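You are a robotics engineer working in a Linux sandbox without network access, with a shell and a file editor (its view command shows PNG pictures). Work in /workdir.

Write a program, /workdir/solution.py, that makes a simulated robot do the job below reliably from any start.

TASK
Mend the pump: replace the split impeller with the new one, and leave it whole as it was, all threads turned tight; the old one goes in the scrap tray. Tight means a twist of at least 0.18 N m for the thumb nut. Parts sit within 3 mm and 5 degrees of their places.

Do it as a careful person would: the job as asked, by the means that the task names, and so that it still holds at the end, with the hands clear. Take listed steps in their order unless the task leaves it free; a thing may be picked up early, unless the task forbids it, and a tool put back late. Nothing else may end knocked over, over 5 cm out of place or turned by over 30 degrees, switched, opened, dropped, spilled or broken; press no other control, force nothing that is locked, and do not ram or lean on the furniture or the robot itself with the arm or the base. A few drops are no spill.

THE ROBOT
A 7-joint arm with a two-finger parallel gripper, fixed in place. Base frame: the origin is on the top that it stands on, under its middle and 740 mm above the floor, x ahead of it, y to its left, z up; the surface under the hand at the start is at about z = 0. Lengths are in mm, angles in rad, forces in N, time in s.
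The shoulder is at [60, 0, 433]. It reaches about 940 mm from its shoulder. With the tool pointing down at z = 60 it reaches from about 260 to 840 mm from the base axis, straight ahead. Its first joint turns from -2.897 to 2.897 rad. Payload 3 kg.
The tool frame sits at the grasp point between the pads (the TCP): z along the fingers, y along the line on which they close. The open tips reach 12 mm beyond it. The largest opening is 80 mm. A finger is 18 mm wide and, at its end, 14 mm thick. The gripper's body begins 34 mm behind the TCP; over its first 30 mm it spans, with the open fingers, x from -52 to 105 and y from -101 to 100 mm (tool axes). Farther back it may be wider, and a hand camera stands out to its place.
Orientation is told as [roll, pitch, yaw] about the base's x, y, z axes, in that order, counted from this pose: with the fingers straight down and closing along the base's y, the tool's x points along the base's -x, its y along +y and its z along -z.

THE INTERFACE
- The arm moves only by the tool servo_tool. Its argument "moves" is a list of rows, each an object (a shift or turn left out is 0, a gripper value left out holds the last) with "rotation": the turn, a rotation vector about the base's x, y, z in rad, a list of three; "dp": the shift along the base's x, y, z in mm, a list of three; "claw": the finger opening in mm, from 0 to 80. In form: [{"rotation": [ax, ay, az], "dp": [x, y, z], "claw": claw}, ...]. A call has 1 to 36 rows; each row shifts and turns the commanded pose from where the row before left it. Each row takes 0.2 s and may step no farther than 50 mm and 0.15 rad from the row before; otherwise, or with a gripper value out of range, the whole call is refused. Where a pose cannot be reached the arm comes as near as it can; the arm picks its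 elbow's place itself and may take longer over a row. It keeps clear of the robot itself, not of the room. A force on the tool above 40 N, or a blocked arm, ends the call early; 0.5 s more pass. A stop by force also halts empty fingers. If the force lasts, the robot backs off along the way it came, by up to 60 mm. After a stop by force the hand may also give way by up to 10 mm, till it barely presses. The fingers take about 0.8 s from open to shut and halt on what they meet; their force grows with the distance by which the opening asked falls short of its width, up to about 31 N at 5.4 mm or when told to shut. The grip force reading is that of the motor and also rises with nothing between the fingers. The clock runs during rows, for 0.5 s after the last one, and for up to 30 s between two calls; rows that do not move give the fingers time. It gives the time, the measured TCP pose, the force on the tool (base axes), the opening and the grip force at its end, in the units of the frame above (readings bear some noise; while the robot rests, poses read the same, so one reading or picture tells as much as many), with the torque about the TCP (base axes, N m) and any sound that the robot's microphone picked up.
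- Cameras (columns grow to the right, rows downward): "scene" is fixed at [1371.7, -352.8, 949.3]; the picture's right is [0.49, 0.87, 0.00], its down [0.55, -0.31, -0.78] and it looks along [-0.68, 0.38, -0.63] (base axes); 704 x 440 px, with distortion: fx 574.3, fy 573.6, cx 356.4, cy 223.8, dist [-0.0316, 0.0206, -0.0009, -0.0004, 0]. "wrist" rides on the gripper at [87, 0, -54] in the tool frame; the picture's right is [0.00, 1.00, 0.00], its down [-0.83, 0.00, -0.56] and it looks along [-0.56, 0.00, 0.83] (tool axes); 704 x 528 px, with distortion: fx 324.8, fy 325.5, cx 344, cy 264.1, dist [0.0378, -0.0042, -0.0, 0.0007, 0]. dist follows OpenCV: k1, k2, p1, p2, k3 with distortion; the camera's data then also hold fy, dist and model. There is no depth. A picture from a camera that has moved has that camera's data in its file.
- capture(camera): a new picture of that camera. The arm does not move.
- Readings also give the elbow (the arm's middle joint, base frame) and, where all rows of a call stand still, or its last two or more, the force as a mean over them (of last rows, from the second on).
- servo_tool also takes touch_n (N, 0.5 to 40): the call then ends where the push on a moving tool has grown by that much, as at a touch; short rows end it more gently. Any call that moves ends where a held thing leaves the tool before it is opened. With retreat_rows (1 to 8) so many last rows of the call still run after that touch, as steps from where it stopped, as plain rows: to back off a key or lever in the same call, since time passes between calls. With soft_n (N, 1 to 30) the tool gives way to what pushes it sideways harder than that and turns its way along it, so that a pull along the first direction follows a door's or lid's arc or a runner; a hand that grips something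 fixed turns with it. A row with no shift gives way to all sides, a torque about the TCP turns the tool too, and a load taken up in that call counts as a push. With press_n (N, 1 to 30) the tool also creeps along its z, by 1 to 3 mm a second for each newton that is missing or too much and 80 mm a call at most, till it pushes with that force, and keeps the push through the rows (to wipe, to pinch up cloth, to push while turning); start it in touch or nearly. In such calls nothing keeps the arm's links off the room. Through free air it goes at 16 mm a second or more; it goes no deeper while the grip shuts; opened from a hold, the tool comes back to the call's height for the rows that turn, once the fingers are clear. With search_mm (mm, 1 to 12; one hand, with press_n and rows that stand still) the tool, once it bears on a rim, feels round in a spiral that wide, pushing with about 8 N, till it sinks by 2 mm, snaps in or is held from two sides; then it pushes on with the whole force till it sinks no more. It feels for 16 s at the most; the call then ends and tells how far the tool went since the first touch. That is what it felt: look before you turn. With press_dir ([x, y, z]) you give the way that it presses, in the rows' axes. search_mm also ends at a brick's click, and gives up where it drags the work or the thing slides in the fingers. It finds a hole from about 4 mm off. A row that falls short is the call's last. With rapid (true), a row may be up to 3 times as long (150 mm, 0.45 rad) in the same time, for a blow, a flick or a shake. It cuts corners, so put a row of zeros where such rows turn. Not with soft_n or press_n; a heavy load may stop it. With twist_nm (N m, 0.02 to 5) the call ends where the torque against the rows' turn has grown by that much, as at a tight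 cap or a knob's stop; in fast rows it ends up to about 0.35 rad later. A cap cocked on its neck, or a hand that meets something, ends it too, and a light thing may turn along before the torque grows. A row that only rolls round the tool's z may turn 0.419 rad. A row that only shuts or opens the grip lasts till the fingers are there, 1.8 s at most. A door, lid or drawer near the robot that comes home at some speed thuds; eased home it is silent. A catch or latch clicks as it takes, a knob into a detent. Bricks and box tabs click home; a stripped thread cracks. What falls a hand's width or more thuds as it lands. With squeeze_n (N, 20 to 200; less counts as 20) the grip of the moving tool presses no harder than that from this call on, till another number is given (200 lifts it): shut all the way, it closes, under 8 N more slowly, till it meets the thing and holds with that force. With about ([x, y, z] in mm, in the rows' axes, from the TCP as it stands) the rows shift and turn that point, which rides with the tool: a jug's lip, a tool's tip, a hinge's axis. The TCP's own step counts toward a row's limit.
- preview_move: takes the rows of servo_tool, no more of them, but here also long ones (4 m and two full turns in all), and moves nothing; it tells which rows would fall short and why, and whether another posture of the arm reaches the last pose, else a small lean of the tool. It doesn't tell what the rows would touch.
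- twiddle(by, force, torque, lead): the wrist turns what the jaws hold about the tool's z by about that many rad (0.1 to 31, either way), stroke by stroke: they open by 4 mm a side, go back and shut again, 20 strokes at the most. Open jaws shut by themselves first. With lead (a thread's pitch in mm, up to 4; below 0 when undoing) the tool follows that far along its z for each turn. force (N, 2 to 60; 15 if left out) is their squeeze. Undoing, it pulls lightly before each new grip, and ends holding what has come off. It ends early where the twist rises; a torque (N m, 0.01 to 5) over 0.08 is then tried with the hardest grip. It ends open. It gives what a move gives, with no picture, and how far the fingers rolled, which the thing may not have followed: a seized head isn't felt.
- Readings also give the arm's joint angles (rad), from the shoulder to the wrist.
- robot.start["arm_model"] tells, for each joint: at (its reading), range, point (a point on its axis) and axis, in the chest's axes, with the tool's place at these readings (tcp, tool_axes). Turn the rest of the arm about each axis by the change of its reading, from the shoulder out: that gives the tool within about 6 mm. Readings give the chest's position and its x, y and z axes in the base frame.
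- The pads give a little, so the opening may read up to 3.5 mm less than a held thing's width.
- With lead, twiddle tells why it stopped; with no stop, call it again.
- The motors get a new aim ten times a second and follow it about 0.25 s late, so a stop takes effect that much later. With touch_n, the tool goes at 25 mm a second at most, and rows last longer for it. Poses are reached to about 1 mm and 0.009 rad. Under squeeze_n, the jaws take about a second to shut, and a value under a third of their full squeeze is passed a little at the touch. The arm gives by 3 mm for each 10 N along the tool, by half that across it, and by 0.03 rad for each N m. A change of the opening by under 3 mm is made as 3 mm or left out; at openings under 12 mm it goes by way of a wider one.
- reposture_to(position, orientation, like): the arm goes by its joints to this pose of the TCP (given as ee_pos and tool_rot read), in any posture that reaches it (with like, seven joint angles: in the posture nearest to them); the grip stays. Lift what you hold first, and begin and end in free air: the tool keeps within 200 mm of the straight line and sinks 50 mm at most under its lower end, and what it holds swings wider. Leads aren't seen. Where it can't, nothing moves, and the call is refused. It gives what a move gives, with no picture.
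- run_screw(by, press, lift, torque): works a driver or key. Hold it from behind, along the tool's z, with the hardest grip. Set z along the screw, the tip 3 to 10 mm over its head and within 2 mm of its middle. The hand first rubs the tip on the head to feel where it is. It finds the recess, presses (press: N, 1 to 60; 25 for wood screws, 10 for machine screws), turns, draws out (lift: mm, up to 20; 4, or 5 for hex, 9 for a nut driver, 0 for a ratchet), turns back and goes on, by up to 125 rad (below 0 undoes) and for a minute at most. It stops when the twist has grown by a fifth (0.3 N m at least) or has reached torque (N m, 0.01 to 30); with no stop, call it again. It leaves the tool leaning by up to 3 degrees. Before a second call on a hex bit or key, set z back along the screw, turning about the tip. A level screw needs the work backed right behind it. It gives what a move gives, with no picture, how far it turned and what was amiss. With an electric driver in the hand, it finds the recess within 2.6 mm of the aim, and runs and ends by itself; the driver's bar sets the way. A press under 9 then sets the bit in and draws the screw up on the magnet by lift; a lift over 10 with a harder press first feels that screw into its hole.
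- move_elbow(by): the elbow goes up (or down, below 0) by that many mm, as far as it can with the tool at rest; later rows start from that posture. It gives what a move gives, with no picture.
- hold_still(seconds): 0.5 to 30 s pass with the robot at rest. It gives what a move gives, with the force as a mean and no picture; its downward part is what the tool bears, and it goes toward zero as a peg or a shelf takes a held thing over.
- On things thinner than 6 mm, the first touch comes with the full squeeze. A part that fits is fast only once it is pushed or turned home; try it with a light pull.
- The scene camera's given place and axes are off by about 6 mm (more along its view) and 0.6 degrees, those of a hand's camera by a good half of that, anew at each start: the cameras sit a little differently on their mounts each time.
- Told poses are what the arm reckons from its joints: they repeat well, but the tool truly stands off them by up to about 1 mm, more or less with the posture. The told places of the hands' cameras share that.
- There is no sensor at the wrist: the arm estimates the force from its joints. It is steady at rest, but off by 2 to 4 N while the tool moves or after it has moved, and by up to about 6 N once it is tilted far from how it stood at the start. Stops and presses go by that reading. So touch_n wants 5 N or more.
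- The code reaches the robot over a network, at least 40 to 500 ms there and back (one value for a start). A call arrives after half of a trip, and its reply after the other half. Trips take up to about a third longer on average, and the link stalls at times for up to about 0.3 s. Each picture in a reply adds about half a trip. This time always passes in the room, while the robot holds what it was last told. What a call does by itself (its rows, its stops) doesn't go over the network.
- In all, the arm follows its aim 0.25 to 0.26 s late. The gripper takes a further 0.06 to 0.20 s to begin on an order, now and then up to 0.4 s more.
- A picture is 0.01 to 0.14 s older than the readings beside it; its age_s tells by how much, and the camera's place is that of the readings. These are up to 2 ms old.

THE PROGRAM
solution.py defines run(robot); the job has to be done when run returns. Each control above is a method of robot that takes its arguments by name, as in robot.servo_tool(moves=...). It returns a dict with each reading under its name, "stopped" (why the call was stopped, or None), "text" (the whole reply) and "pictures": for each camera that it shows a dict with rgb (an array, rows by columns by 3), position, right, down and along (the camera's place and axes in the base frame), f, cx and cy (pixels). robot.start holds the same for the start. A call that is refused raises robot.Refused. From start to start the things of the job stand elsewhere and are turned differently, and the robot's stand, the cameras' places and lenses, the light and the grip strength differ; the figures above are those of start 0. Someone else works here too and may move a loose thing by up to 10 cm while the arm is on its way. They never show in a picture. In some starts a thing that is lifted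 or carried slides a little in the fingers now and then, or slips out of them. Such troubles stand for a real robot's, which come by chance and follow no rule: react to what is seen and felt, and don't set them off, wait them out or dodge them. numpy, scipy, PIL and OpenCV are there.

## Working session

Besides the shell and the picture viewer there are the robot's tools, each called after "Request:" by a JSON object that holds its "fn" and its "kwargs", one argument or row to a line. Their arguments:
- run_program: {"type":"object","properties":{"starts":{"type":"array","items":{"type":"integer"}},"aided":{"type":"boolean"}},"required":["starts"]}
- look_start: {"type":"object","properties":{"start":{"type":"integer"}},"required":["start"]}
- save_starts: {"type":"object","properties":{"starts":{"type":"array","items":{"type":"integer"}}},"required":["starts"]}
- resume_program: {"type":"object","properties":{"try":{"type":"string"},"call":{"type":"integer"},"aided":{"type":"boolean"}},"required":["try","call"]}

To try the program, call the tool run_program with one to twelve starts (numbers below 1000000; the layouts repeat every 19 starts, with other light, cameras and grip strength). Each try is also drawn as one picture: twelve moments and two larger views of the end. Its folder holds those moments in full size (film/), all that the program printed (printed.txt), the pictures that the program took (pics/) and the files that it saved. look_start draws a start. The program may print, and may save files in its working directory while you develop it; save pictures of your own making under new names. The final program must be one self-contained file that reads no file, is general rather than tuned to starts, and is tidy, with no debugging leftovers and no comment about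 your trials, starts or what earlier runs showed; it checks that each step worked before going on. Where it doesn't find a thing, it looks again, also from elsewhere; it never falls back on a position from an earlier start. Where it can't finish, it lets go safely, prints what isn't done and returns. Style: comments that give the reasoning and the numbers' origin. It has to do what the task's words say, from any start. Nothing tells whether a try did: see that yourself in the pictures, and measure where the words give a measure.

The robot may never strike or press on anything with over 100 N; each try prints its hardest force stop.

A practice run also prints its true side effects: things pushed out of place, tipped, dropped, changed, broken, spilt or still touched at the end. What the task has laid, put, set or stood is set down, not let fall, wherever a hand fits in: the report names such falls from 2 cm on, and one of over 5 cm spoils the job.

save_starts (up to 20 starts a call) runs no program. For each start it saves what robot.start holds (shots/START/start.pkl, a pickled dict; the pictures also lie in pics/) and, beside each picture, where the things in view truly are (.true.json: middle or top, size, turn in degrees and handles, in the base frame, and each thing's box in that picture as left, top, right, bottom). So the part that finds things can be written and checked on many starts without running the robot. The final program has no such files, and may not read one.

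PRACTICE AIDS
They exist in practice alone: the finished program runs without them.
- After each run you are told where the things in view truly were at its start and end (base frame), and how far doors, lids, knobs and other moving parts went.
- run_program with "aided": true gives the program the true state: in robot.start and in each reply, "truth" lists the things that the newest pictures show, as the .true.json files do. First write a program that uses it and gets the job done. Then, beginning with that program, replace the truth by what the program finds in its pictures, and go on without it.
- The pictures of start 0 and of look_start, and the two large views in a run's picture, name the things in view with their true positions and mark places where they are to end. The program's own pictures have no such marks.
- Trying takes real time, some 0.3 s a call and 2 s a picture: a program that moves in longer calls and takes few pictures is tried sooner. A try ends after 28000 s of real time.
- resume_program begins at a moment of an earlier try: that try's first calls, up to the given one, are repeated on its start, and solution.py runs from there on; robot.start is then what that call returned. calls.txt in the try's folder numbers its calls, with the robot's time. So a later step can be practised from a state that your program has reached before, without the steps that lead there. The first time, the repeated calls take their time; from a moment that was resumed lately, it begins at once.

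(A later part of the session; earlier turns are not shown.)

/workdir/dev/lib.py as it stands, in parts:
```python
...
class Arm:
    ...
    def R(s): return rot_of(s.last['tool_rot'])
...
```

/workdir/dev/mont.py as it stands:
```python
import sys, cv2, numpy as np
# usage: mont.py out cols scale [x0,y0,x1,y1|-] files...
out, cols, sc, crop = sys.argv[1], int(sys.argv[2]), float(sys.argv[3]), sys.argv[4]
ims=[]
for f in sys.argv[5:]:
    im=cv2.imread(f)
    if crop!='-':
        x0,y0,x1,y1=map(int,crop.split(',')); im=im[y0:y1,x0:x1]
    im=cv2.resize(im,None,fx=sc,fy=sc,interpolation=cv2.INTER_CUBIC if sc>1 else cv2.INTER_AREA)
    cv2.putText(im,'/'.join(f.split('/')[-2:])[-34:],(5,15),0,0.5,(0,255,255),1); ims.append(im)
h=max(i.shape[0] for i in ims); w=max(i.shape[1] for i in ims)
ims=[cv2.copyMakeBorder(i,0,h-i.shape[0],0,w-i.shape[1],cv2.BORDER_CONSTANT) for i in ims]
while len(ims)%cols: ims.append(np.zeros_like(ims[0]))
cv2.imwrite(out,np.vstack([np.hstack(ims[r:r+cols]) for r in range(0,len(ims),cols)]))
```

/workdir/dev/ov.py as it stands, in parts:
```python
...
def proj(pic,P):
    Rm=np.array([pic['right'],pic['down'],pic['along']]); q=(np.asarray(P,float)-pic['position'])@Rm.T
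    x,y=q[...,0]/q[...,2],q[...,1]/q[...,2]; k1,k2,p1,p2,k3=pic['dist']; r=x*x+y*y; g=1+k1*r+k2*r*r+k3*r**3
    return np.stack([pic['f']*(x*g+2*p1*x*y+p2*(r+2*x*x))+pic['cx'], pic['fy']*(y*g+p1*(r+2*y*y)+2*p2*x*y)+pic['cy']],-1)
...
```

View /workdir/dev/m.png

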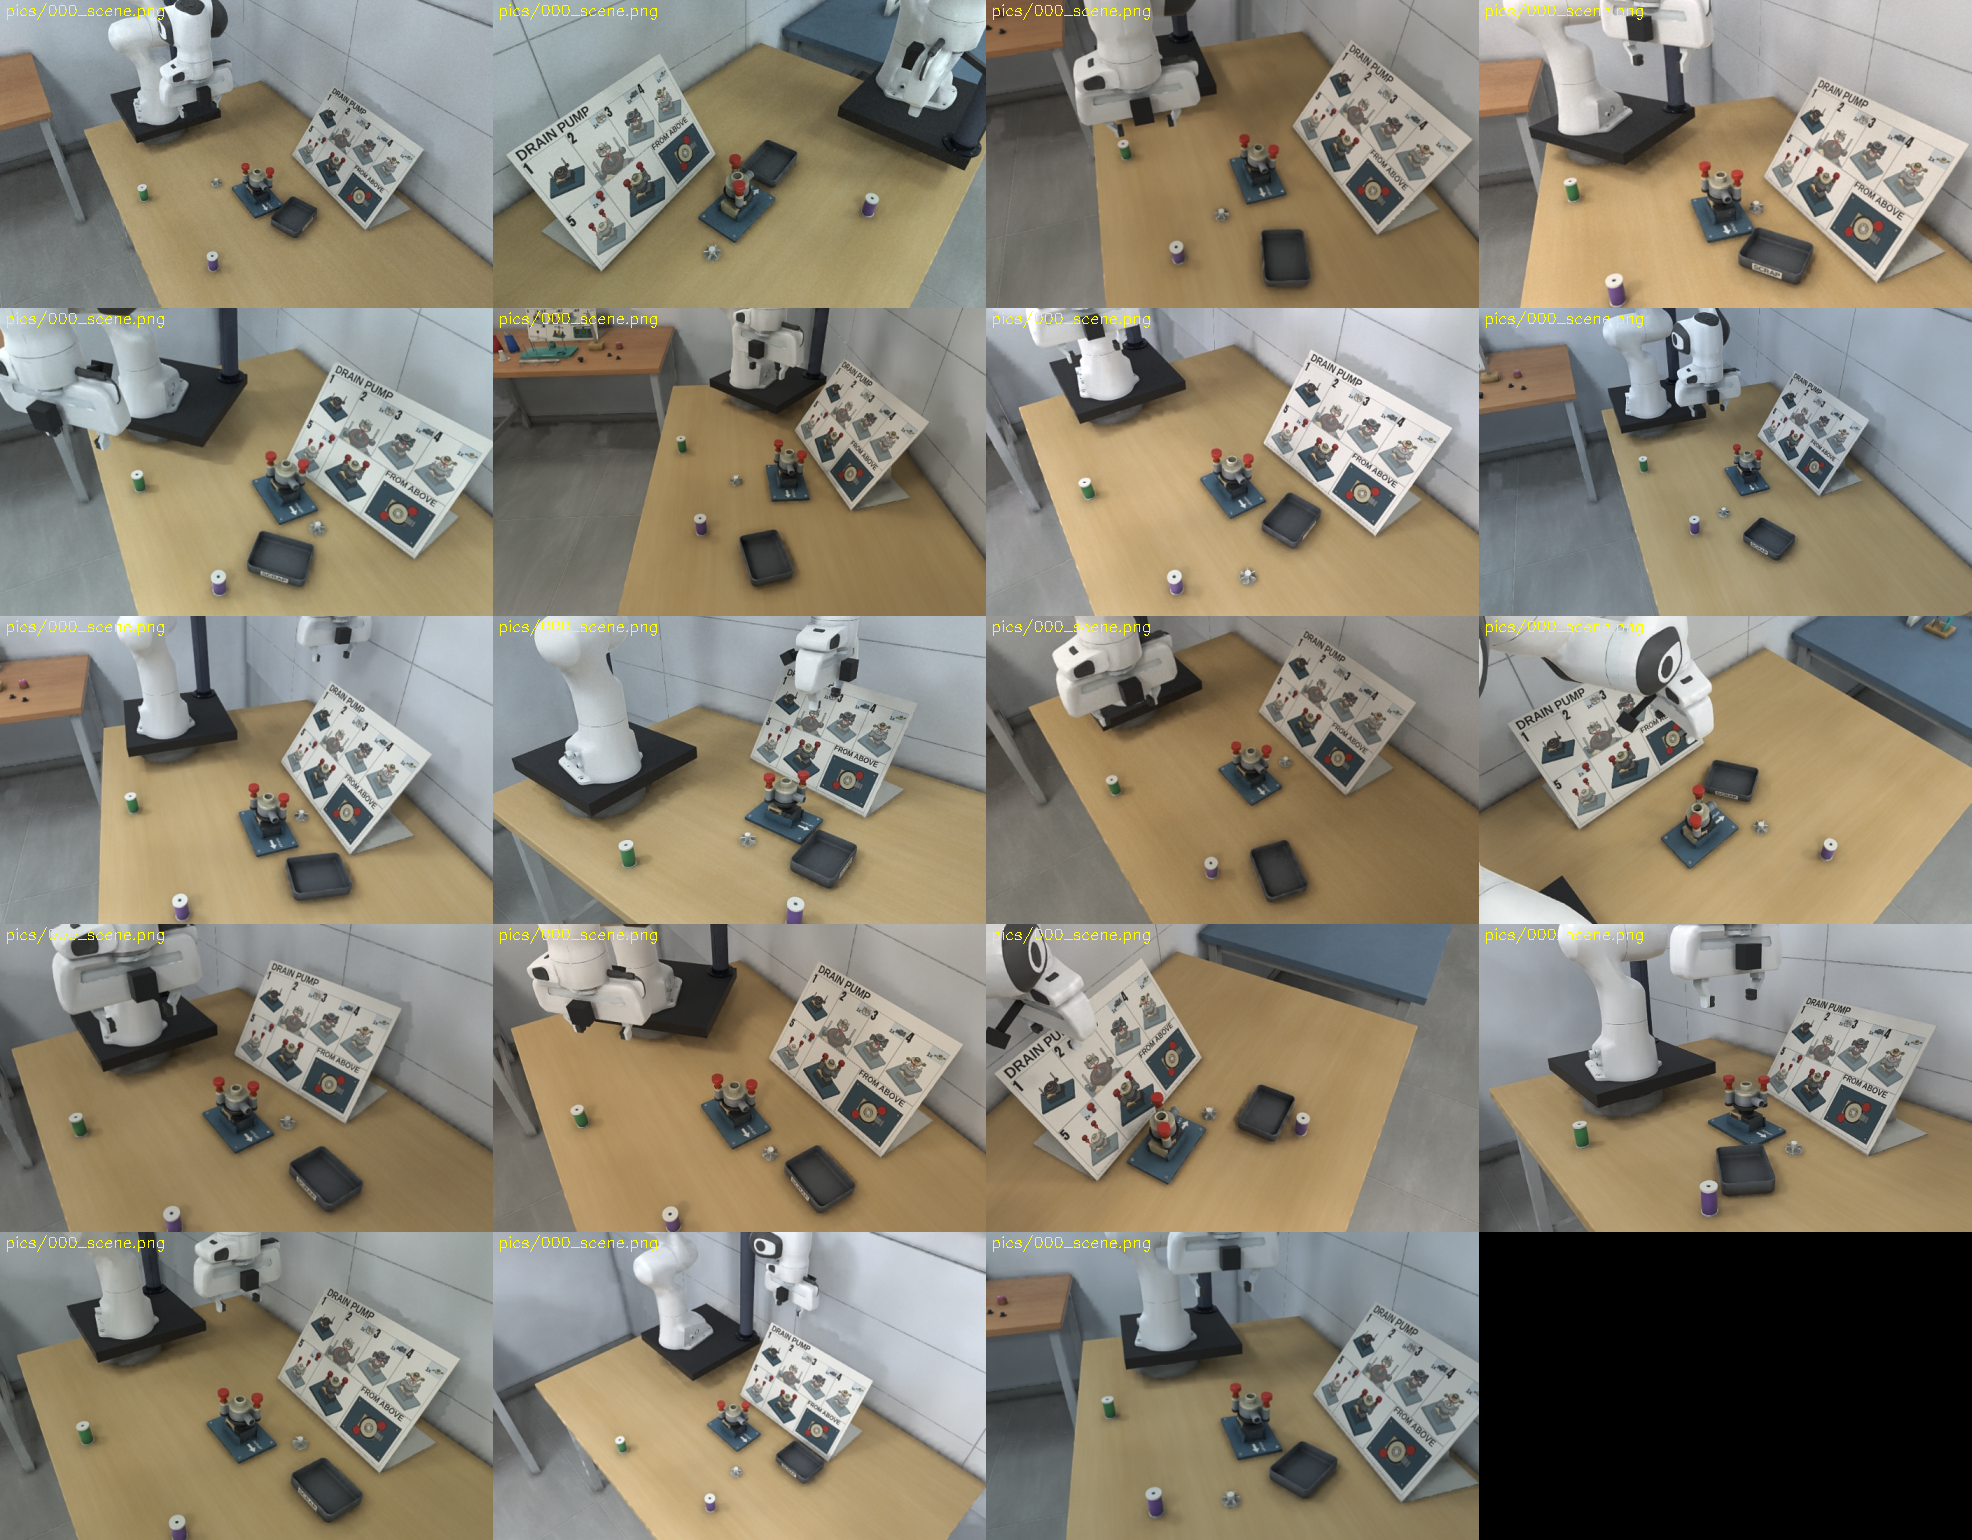

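```bash
cd /workdir; cat > dev/truth.py <<'EOF'
import json,glob,numpy as np
def things(i):
    out={}
    for f in sorted(glob.glob(f'/workdir/shots/{i%19}/pics/*.true.json')):
        for t in json.load(open(f))['things']:
            if 'centre' not in t: continue
            k=t['name']
            if k=='thumb nut': out.setdefault('nuts',{})[tuple(t['centre'])]=t
            else: out[k]=t
    return out
if __name__=='__main__':
  import pickle
  for i in range(19):
    T=things(i); c=T['inlet cover']; p=np.array(c['centre'][:2]); y=np.radians(c['yaw']); R=np.array([[np.cos(y),np.sin(y)],[-np.sin(y),np.cos(y)]])
    s=pickle.load(open(f'shots/{i}/start.pkl','rb'))
    f=lambda k:(f"{T[k]['centre'][:2]} y{T[k]['yaw']:.0f} rel{(R@(np.array(T[k]['centre'][:2])-p)).round()}" if k in T else '-')
    print(i,'pump',p,c['yaw'],'r',round(np.hypot(*p)),'| imp',f('new impeller'),'| tray',f('scrap tray'),'| ee',s['ee_pos'], [k for k in T if k not in('inlet cover','new impeller','scrap tray','nuts','pump chamber','split impeller','green cotton reel','purple cotton reel')])
EOF
python3 dev/truth.py; python3 -c "
import pickle
s=pickle.load(open('shots/0/start.pkl','rb'))
for k,v in s.items():
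    if k=='pictures':
        for c,p in v.items(): print(c,{a:(b if a!='rgb' else b.shape) for a,b in p.items()})
    else: print(k,':',v)
"
```

```text
0 pump [550. 145.] 0.0 r 569 | imp [421.0, 57.0] y112 rel[-129.  -88.] | tray - | ee [485.1, -7.1, 363.8] []
1 pump [195. 600.] -90.0 r 631 | imp [161.0, 731.0] y164 rel[-131.  -34.] | tray - | ee [-83.1, 414.8, 348.6] []
2 pump [450. 245.] 0.0 r 512 | imp [543.0, 120.0] y-51 rel[  93. -125.] | tray [703.0, 223.0] y164 rel[253. -22.] | ee [544.6, -11.6, 340.5] []
3 pump [145. 491.] 45.0 r 512 | imp [82.0, 553.0] y-170 rel[-1. 88.] | tray [221.0, 657.0] y91 rel[171.  64.] | ee [255.7, 434.1, 390.0] []
4 pump [180. 456.] 45.0 r 490 | imp [255.0, 562.0] y-81 rel[128.  22.] | tray - | ee [504.4, 191.1, 376.4] []
5 pump [357. 421.] 45.0 r 552 | imp [456.0, 304.0] y-102 rel[ -13. -153.] | tray - | ee [352.5, 319.7, 333.2] ['pump leaflet']
6 pump [550. 145.] 0.0 r 569 | imp [787.0, 40.0] y151 rel[ 237. -105.] | tray - | ee [387.7, -77.7, 399.2] []
7 pump [500. 245.] 0.0 r 557 | imp [636.0, 106.0] y77 rel[ 136. -139.] | tray [798.0, 188.0] y29 rel[298. -57.] | ee [470.2, 119.0, 293.6] ['pump leaflet']
8 pump [500. 195.] 0.0 r 537 | imp [482.0, 300.0] y132 rel[-18. 105.] | tray - | ee [260.5, 456.8, 359.7] ['pump leaflet']
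9 pump [450. 195.] 0.0 r 490 | imp [426.0, 78.0] y46 rel[ -24. -117.] | tray [598.0, 120.0] y91 rel[148. -75.] | ee [510.9, 229.3, 323.3] ['pump leaflet']
10 pump [500. 145.] 0.0 r 521 | imp [513.0, 268.0] y-40 rel[ 13. 123.] | tray - | ee [488.0, -140.9, 391.9] []
11 pump [450. 145.] 0.0 r 473 | imp [571.0, 55.0] y77 rel[121. -90.] | tray [614.0, 205.0] y-59 rel[164.  60.] | ee [467.1, 217.7, 315.0] ['pump leaflet']
12 pump [450.  95.] 0.0 r 460 | imp [516.0, 199.0] y-76 rel[ 66. 104.] | tray - | ee [531.3, -115.1, 397.9] []
13 pump [357. 350.] 45.0 r 500 | imp [444.0, 456.0] y76 rel[136.  13.] | tray - | ee [467.7, 128.6, 319.8] []
14 pump [500. 145.] 0.0 r 521 | imp [621.0, 107.0] y-60 rel[121. -38.] | tray - | ee [460.1, 318.9, 301.0] ['pump leaflet']
15 pump [350. 145.] 0.0 r 379 | imp [493.0, 155.0] y120 rel[143.  10.] | tray [489.0, 12.0] y147 rel[ 139. -133.] | ee [485.0, -15.3, 354.4] []
16 pump [550.  95.] 0.0 r 558 | imp [655.0, 200.0] y-121 rel[105. 105.] | tray - | ee [461.4, 149.2, 315.6] ['pump leaflet']
17 pump [155. 450.] 90.0 r 476 | imp [266.0, 586.0] y76 rel[ 136. -111.] | tray - | ee [-119.9, 416.3, 366.0] ['pump leaflet']
18 pump [450. 145.] 0.0 r 473 | imp [642.0, 43.0] y16 rel[ 192. -102.] | tray [610.0, 216.0] y-57 rel[160.  71.] | ee [478.5, 80.1, 389.4] []
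stopped : None
text : time: 0.0
ee_pos: [485.1, -7.1, 363.8]
tool_rot: [0.002, 0.0, -0.003]
contact_force: [0.0, 0.0, 0.0]
moment: [0.0, 0.0, 0.0]
grip_width: 79.9
grasp_force: 0.1
joint angles: [-0.01, -0.278, -0.005, 2.562, 0.0, 0.859, -0.014]
elbow: [52.9, 0.1, 760.1]
chest position: [-0.0, -0.1, 433.0]
chest axes: [[1.0, 0.0, 0.0], [0.0, 1.0, 0.0], [0.0, 0.0, 1.0]]
time : 0.0
ee_pos : [485.1, -7.1, 363.8]
tool_rot : [0.002, 0.0, -0.003]
contact_force : [0.0, 0.0, 0.0]
moment : [0.0, 0.0, 0.0]
grip_width : 79.9
grasp_force : 0.1
joint angles : [-0.01, -0.278, -0.005, 2.562, 0.0, 0.859, -0.014]
elbow : [52.9, 0.1, 760.1]
chest position : [-0.0, -0.1, 433.0]
chest axes : [[1.0, 0.0, 0.0], [0.0, 1.0, 0.0], [0.0, 0.0, 1.0]]
scene {'position': array([1371.7, -352.8,  949.3]), 'right': array([0.491 , 0.8712, 0.    ]), 'down': array([ 0.5501, -0.31  , -0.7754]), 'along': array([-0.6755,  0.3807, -0.6314]), 'f': 574.3, 'cx': 356.4, 'cy': 223.8, 'fy': 573.6, 'dist': array([-0.0316,  0.0206, -0.0009, -0.0004,  0.    ]), 'model': 'radial', 'age_s': 0.11, 'rgb': (440, 704, 3)}
wrist {'position': array([398.1,  -6.8, 416.9]), 'right': array([0.003 , 1.    , 0.0021]), 'down': array([ 0.8267, -0.0037,  0.5627]), 'along': array([ 5.627e-01,  1.000e-04, -8.267e-01]), 'f': 324.8, 'cx': 344.0, 'cy': 264.1, 'fy': 325.5, 'dist': array([ 0.0378, -0.0042, -0.    ,  0.0007,  0.    ]), 'model': 'radial', 'age_s': 0.123, 'rgb': (528, 704, 3)}
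arm_model : {'at': [-0.01082, -0.27803, -0.00611, 2.56145, -0.00035, 0.85835, -0.01326], 'range': [[-2.86234, 2.86234], [-1.72788, 1.72788], [-2.86234, 2.86234], [0.10472, 3.03687], [-2.86234, 2.86234], [-0.57596, 3.12414], [-3.64774, 2.07694]], 'point': [[60.0, 0.0, 0.0], [60.0, 0.0, 0.0], [-26.7, 0.9, 303.9], [52.6, -0.4, 326.5], [397.0, -5.9, 137.9], [397.0, -5.9, 137.9], [485.0, -7.2, 30.9]], 'axis': [[0.0, 0.0, 1.0], [0.0109, 0.9999, 0.0], [-0.2745, 0.003, 0.9616], [0.0167, 0.9999, 0.0017], [0.7566, -0.0116, -0.6538], [0.0165, 0.9999, 0.0013], [-0.0001, 0.0013, -1.0]], 'slides': [False, False, False, False, False, False, False], 'tcp': [485.0, -7.0, -69.1], 'tool_axes': [[-1.0, 0.0031, 0.0001], [0.0031, 1.0, 0.0013], [-0.0001, 0.0013, -1.0]]}
```

```bash
cd /workdir; cat > dev/col.py <<'EOF'
import sys,pickle; sys.path.insert(0,'dev')
import numpy as np, cv2
from ov import proj
from truth import things
def at(pic,P):
    u=proj(pic,np.atleast_2d(P)).round().astype(int); h,w=pic['rgb'].shape[:2]
    ok=(u>=0).all(1)&(u[:,0]<w)&(u[:,1]<h)
    return np.median(pic['rgb'][u[ok,1],u[ok,0]].astype(float),0) if ok.any() else np.full(3,np.nan)
np.set_printoptions(precision=2,suppress=True,linewidth=200)
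def f(c): l=np.log(c+4); return np.array([l[0]-l[1],l[2]-l[1],l.mean()])
for cam in('scene','wrist'):
  for i in range(19):
    s=pickle.load(open(f'shots/{i}/start.pkl','rb')); T=things(i); c=T['inlet cover']; y=np.radians(c['yaw']); R=np.array([[np.cos(y),-np.sin(y),0],[np.sin(y),np.cos(y),0],[0,0,1]]); o=np.array([*c['centre'][:2],0])
    pic=s['pictures'][cam]; W=lambda P:np.array(P)@R.T+o
    tb=at(pic,W([[x,y,0] for x in range(-150,150,10) for y in range(-250,-80,10)]))
    print(cam,i,tb,f(tb),'plate',f(at(pic,W([[x,-42,9] for x in range(-55,55,5)])))-f(tb),'knob',f(at(pic,W([[28,28,130],[-28,-28,130]])))-f(tb),'imp',f(at(pic,np.array(T['new impeller']['centre'])+np.mgrid[-6:7:3,-6:7:3,0:1].reshape(3,-1).T))-f(tb))
EOF
python3 dev/col.py; ls runs/007_start0 runs/008_start0
```

```text
scene 0 [163. 146. 108.] [ 0.11 -0.29  4.95] plate [-0.42  0.45 -0.77] knob [ 0.76  0.12 -0.71] imp [-0.05  0.19 -0.01]
scene 1 [163. 150. 108.] [ 0.08 -0.32  4.96] plate [-0.42  0.45 -0.68] knob [ 0.88  0.23 -0.73] imp [-0.13  0.26  0.  ]
scene 2 [153. 128.  88.] [ 0.17 -0.36  4.82] plate [-0.41  0.45 -0.61] knob [ 0.65  0.08 -0.59] imp [-0.11  0.21  0.07]
scene 3 [206. 173. 124.] [ 0.17 -0.32  5.13] plate [-0.4   0.43 -0.66] knob [ 0.82  0.23 -0.58] imp [-0.13  0.25 -0.07]
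scene 4 [180. 165. 122.] [ 0.09 -0.29  5.06] plate [-0.43  0.45 -0.77] knob [ 0.73  0.21 -0.55] imp [-0.12  0.27  0.24]
scene 5 [152. 128.  86.] [ 0.17 -0.38  4.81] plate [-0.4   0.46 -0.6 ] knob [ 0.86  0.22 -0.6 ] imp [-0.15  0.27  0.18]
scene 6 [201. 173. 129.] [ 0.15 -0.29  5.13] plate [-0.42  0.44 -0.7 ] knob [ 0.8   0.22 -0.62] imp [-0.14  0.25  0.1 ]
scene 7 [158.5 146.  112.5] [ 0.08 -0.25  4.95] plate [-0.43  0.47 -0.69] knob [ 0.87  0.07 -0.95] imp [-0.15  0.25 -0.28]
scene 8 [190. 169. 126.] [ 0.11 -0.29  5.1 ] plate [-0.41  0.46 -0.63] knob [ 0.84  0.22 -0.6 ] imp [-0.14  0.27 -0.11]
scene 9 [182. 163. 121.] [ 0.11 -0.29  5.06] plate [-0.05  0.12 -0.44] knob [ 0.97  0.05 -1.09] imp [-0.09  0.22 -0.13]
scene 10 [159. 132.  90.] [ 0.18 -0.37  4.85] plate [-0.42  0.48 -0.61] knob [ 0.84  0.18 -0.68] imp [-0.14  0.29 -0.23]
scene 11 [187. 162. 117.] [ 0.14 -0.32  5.05] plate [-0.35  0.39 -0.58] knob [ 0.86  0.11 -0.82] imp [-0.13  0.24 -0.32]
scene 12 [154. 132.  94.] [ 0.15 -0.33  4.85] plate [-0.44  0.45 -0.65] knob [ 0.84  0.22 -0.55] imp [-0.14  0.27 -0.17]
scene 13 [176. 145. 100.] [ 0.19 -0.36  4.95] plate [-0.4   0.46 -0.69] knob [ 0.87  0.19 -0.7 ] imp [-0.13  0.25 -0.13]
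scene 14 [173. 146. 102.] [ 0.17 -0.35  4.95] plate [-0.08  0.16 -0.52] knob [ 0.65  0.12 -0.67] imp [-0.04  0.15 -0.3 ]
scene 15 [164. 141. 103.] [ 0.15 -0.3   4.92] plate [-0.42  0.45 -0.63] knob [ 0.77  0.21 -0.57] imp [-0.15  0.24 -0.01]
scene 16 [157. 139.  97.] [ 0.12 -0.35  4.89] plate [-0.42  0.46 -0.84] knob [ 0.73  0.15 -0.58] imp [-0.02  0.18 -0.16]
scene 17 [198. 173. 131.] [ 0.13 -0.27  5.13] plate [-0.42  0.44 -0.79] knob [ 0.75  0.17 -0.59] imp [-0.1   0.25 -0.01]
scene 18 [150.5 137.  102. ] [ 0.09 -0.29  4.88] plate [-0.42  0.48 -0.59] knob [ 0.75  0.24 -0.45] imp [-0.13  0.25 -0.07]
wrist 0 [148. 133. 100.] [ 0.1  -0.28  4.86] plate [-0.42  0.45 -0.64] knob [ 0.9   0.21 -0.69] imp [-0.15  0.28  0.34]
wrist 1 [178.5 159.  112. ] [ 0.11 -0.34  5.02] plate [-0.43  0.45 -0.71] knob [ 0.41  0.26 -0.75] imp [-0.14  0.25 -0.18]
wrist 2 [146. 126.  87.] [ 0.14 -0.36  4.8 ] plate [-0.41  0.46 -0.68] knob [nan nan nan] imp [-0.14  0.27  0.2 ]
wrist 3 [193. 155. 111.] [ 0.21 -0.32  5.03] plate [-0.38  0.41 -0.56] knob [nan nan nan] imp [nan nan nan]
wrist 4 [161. 146. 107.] [ 0.1  -0.3   4.94] plate [nan nan nan] knob [nan nan nan] imp [nan nan nan]
wrist 5 [175. 148.  99.] [ 0.16 -0.39  4.95] plate [ 0.04  0.3  -0.61] knob [ 0.82  0.21 -0.6 ] imp [-0.13  0.21 -0.55]
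wrist 6 [189. 173. 131.] [ 0.09 -0.27  5.11] plate [-0.4   0.42 -0.57] knob [ 0.82  0.23 -0.64] imp [-0.14  0.23 -0.16]
wrist 7 [155. 139. 108.] [ 0.11 -0.24  4.92] plate [-0.41  0.44 -0.62] knob [ 0.87  0.2  -0.67] imp [-0.14  0.26 -0.04]
wrist 8 [176. 142. 101.] [ 0.21 -0.33  4.94] plate [-0.14  0.14 -0.71] knob [ 0.13  0.26 -0.18] imp [-0.12  0.2  -0.43]
wrist 9 [198. 178. 138.] [ 0.1  -0.25  5.16] plate [-0.27  0.38 -0.48] knob [ 0.74  0.2  -0.51] imp [-0.14  0.24  0.34]
wrist 10 [168. 127.  80.] [ 0.27 -0.44  4.82] plate [-0.4   0.47 -0.67] knob [ 0.87  0.2  -0.64] imp [-0.13  0.28  0.09]
wrist 11 [190. 173. 135.] [ 0.09 -0.24  5.13] plate [-0.35  0.39 -0.41] knob [ 0.66  0.22 -0.45] imp [-0.13  0.23 -0.19]
wrist 12 [165.  136.5  96. ] [ 0.18 -0.34  4.89] plate [-0.38  0.46 -0.57] knob [ 0.77  0.24 -0.5 ] imp [-0.14  0.28 -0.13]
wrist 13 [194. 166. 113.] [ 0.15 -0.37  5.06] plate [-0.38  0.44 -0.62] knob [nan nan nan] imp [-0.13  0.27  0.04]
wrist 14 [157. 135.  97.] [ 0.15 -0.32  4.88] plate [-0.28  0.39 -0.39] knob [ 0.52  0.26 -0.28] imp [ 0.51  0.26 -0.28]
wrist 15 [154. 138. 100.] [ 0.11 -0.31  4.89] plate [-0.39  0.46 -0.46] knob [nan nan nan] imp [-0.12  0.29  0.12]
wrist 16 [206. 184. 134.] [ 0.11 -0.31  5.17] plate [-0.31  0.38 -0.51] knob [ 0.66  0.21 -0.48] imp [-0.14  0.24  0.07]
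wrist 17 [172. 151. 115.] [ 0.13 -0.26  5.  ] plate [-0.14  0.22 -0.93] knob [ 0.58  0.22 -0.37] imp [-0.11  0.17 -0.51]
wrist 18 [195. 168. 125.] [ 0.15 -0.29  5.1 ] plate [-0.37  0.42 -0.64] knob [ 0.81  0.2  -0.56] imp [-0.15  0.18 -0.29]
runs/007_start0:
calls.txt
film
film.png
my_c0.pkl
my_c0.png
my_c1.pkl
my_c1.png
my_c2.pkl
my_c2.png
my_c3.pkl
my_c3.png
my_c4.pkl
my_c4.png
my_k0.pkl
my_k0.png
my_k1.pkl
my_k1.png
my_k2.pkl
my_k2.png
my_k3.pkl
my_k3.png
my_k4.pkl
my_k4.png
my_k5.pkl
my_k5.png
pics
printed.txt
solution.py

runs/008_start0:
calls.txt
film
film.png
my_i0.pkl
my_i0.png
my_i1.pkl
my_i1.png
my_i2.pkl
my_i2.png
my_i3.pkl
my_i3.png
my_i4.pkl
my_i4.png
my_i5.pkl
my_i5.png
my_s0.pkl
my_s0.png
my_s1.pkl
my_s1.png
my_s2.pkl
my_s2.png
my_t0.pkl
my_t0.png
pics
printed.txt
solution.py
```

```bash
cd /workdir; df -h . | tail -1; ls -la runs/007_start0/pics | head -20; cat runs/007_start0/pics/$(ls runs/007_start0/pics | grep json | tail -1); echo; tail -5 runs/007_start0/calls.txt; grep -h "commanded" runs/*/printed.txt | cut -c1-700 | tail -3; python3 dev/mont.py dev/m.png 3 0.9 - runs/007_start0/my_{c0,c3,k2,k4,k5}.png runs/008_start0/my_i1.png
```

```text
/dev/vda        252G  1.7G   80G   2% /
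total 8132
drwxr-xr-x 2 agent agent   4096 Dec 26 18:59 .
drwxr-xr-x 4 agent agent   4096 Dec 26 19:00 ..
-rw-r--r-- 1 agent agent    270 Jan  1  1970 241_wrist.json
-rw-r--r-- 1 agent agent 411126 Jan  1  1970 241_wrist.png
-rw-r--r-- 1 agent agent    269 Jan  1  1970 243_wrist.json
-rw-r--r-- 1 agent agent 403516 Jan  1  1970 243_wrist.png
-rw-r--r-- 1 agent agent    268 Jan  1  1970 246_wrist.json
-rw-r--r-- 1 agent agent 404245 Jan  1  1970 246_wrist.png
-rw-r--r-- 1 agent agent    271 Jan  1  1970 248_wrist.json
-rw-r--r-- 1 agent agent 407343 Jan  1  1970 248_wrist.png
-rw-r--r-- 1 agent agent    271 Jan  1  1970 249_wrist.json
-rw-r--r-- 1 agent agent 411320 Jan  1  1970 249_wrist.png
-rw-r--r-- 1 agent agent    270 Jan  1  1970 251_wrist.json
-rw-r--r-- 1 agent agent 413138 Jan  1  1970 251_wrist.png
-rw-r--r-- 1 agent agent    267 Jan  1  1970 257_wrist.json
-rw-r--r-- 1 agent agent 400293 Jan  1  1970 257_wrist.png
-rw-r--r-- 1 agent agent    271 Jan  1  1970 258_wrist.json
-rw-r--r-- 1 agent agent 402946 Jan  1  1970 258_wrist.png
-rw-r--r-- 1 agent agent    268 Jan  1  1970 262_wrist.json
{"position": [488.1, 83.9, 216.7], "right": [-0.7064, 0.7079, 0.0], "down": [0.5848, 0.5837, 0.5633], "along": [0.3988, 0.3979, -0.8263], "f": 324.8, "cx": 344.0, "cy": 264.1, "fy": 325.5, "dist": [0.0378, -0.0042, -0.0, 0.0007, 0], "model": "radial", "age_s": 0.121}
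242 310.6 s servo_tool
243 310.7 s capture
244 310.8 s capture
245 312.3 s servo_tool
246 312.4 s capture
>> servo_tool {'touch_n': 10} 7 | time: 319.3 ; ee_pos: [700.6, 196.5, 29.1] ; tool_rot: [0.0, -0.004, 0.0] ; F: [-0.7, 0.2, -0.5] ; moment: [-0.06, 0.08, 0.18] ; w: 13.0 ; gf: 30.9 ; stopped in row 7: the force on the tool changed by as much as was asked; the commanded pose now lies on the row's line, as far along as the tool got
>> servo_tool {'touch_n': 12} 18 | time: 388.6 ; ee_pos: [550.4, 145.3, 92.2] ; tool_rot: [-0.001, 0.004, 0.785] ; F: [-1.3, -0.2, -0.5] ; moment: [0.09, 0.05, 0.19] ; w: 49.9 ; gf: 30.6 ; stopped in row 18: the force on the tool changed by as much as was asked; the commanded pose now lies on the row's line, as far along as the tool got
>> servo_tool {'touch_n': 10} 10 | time: 417.8 ; ee_pos: [522.0, 116.5, 141.1] ; tool_rot: [0.002, 0.0, 2.299] ; F: [-1.5, -1.1, 1.1] ; moment: [0.28, 0.11, 0.17] ; w: 25.0 ; gf: 31.3 ; stopped in row 6: the force on the tool changed by as much as was asked; the commanded pose now lies on the row's line, as far along as the tool got
```

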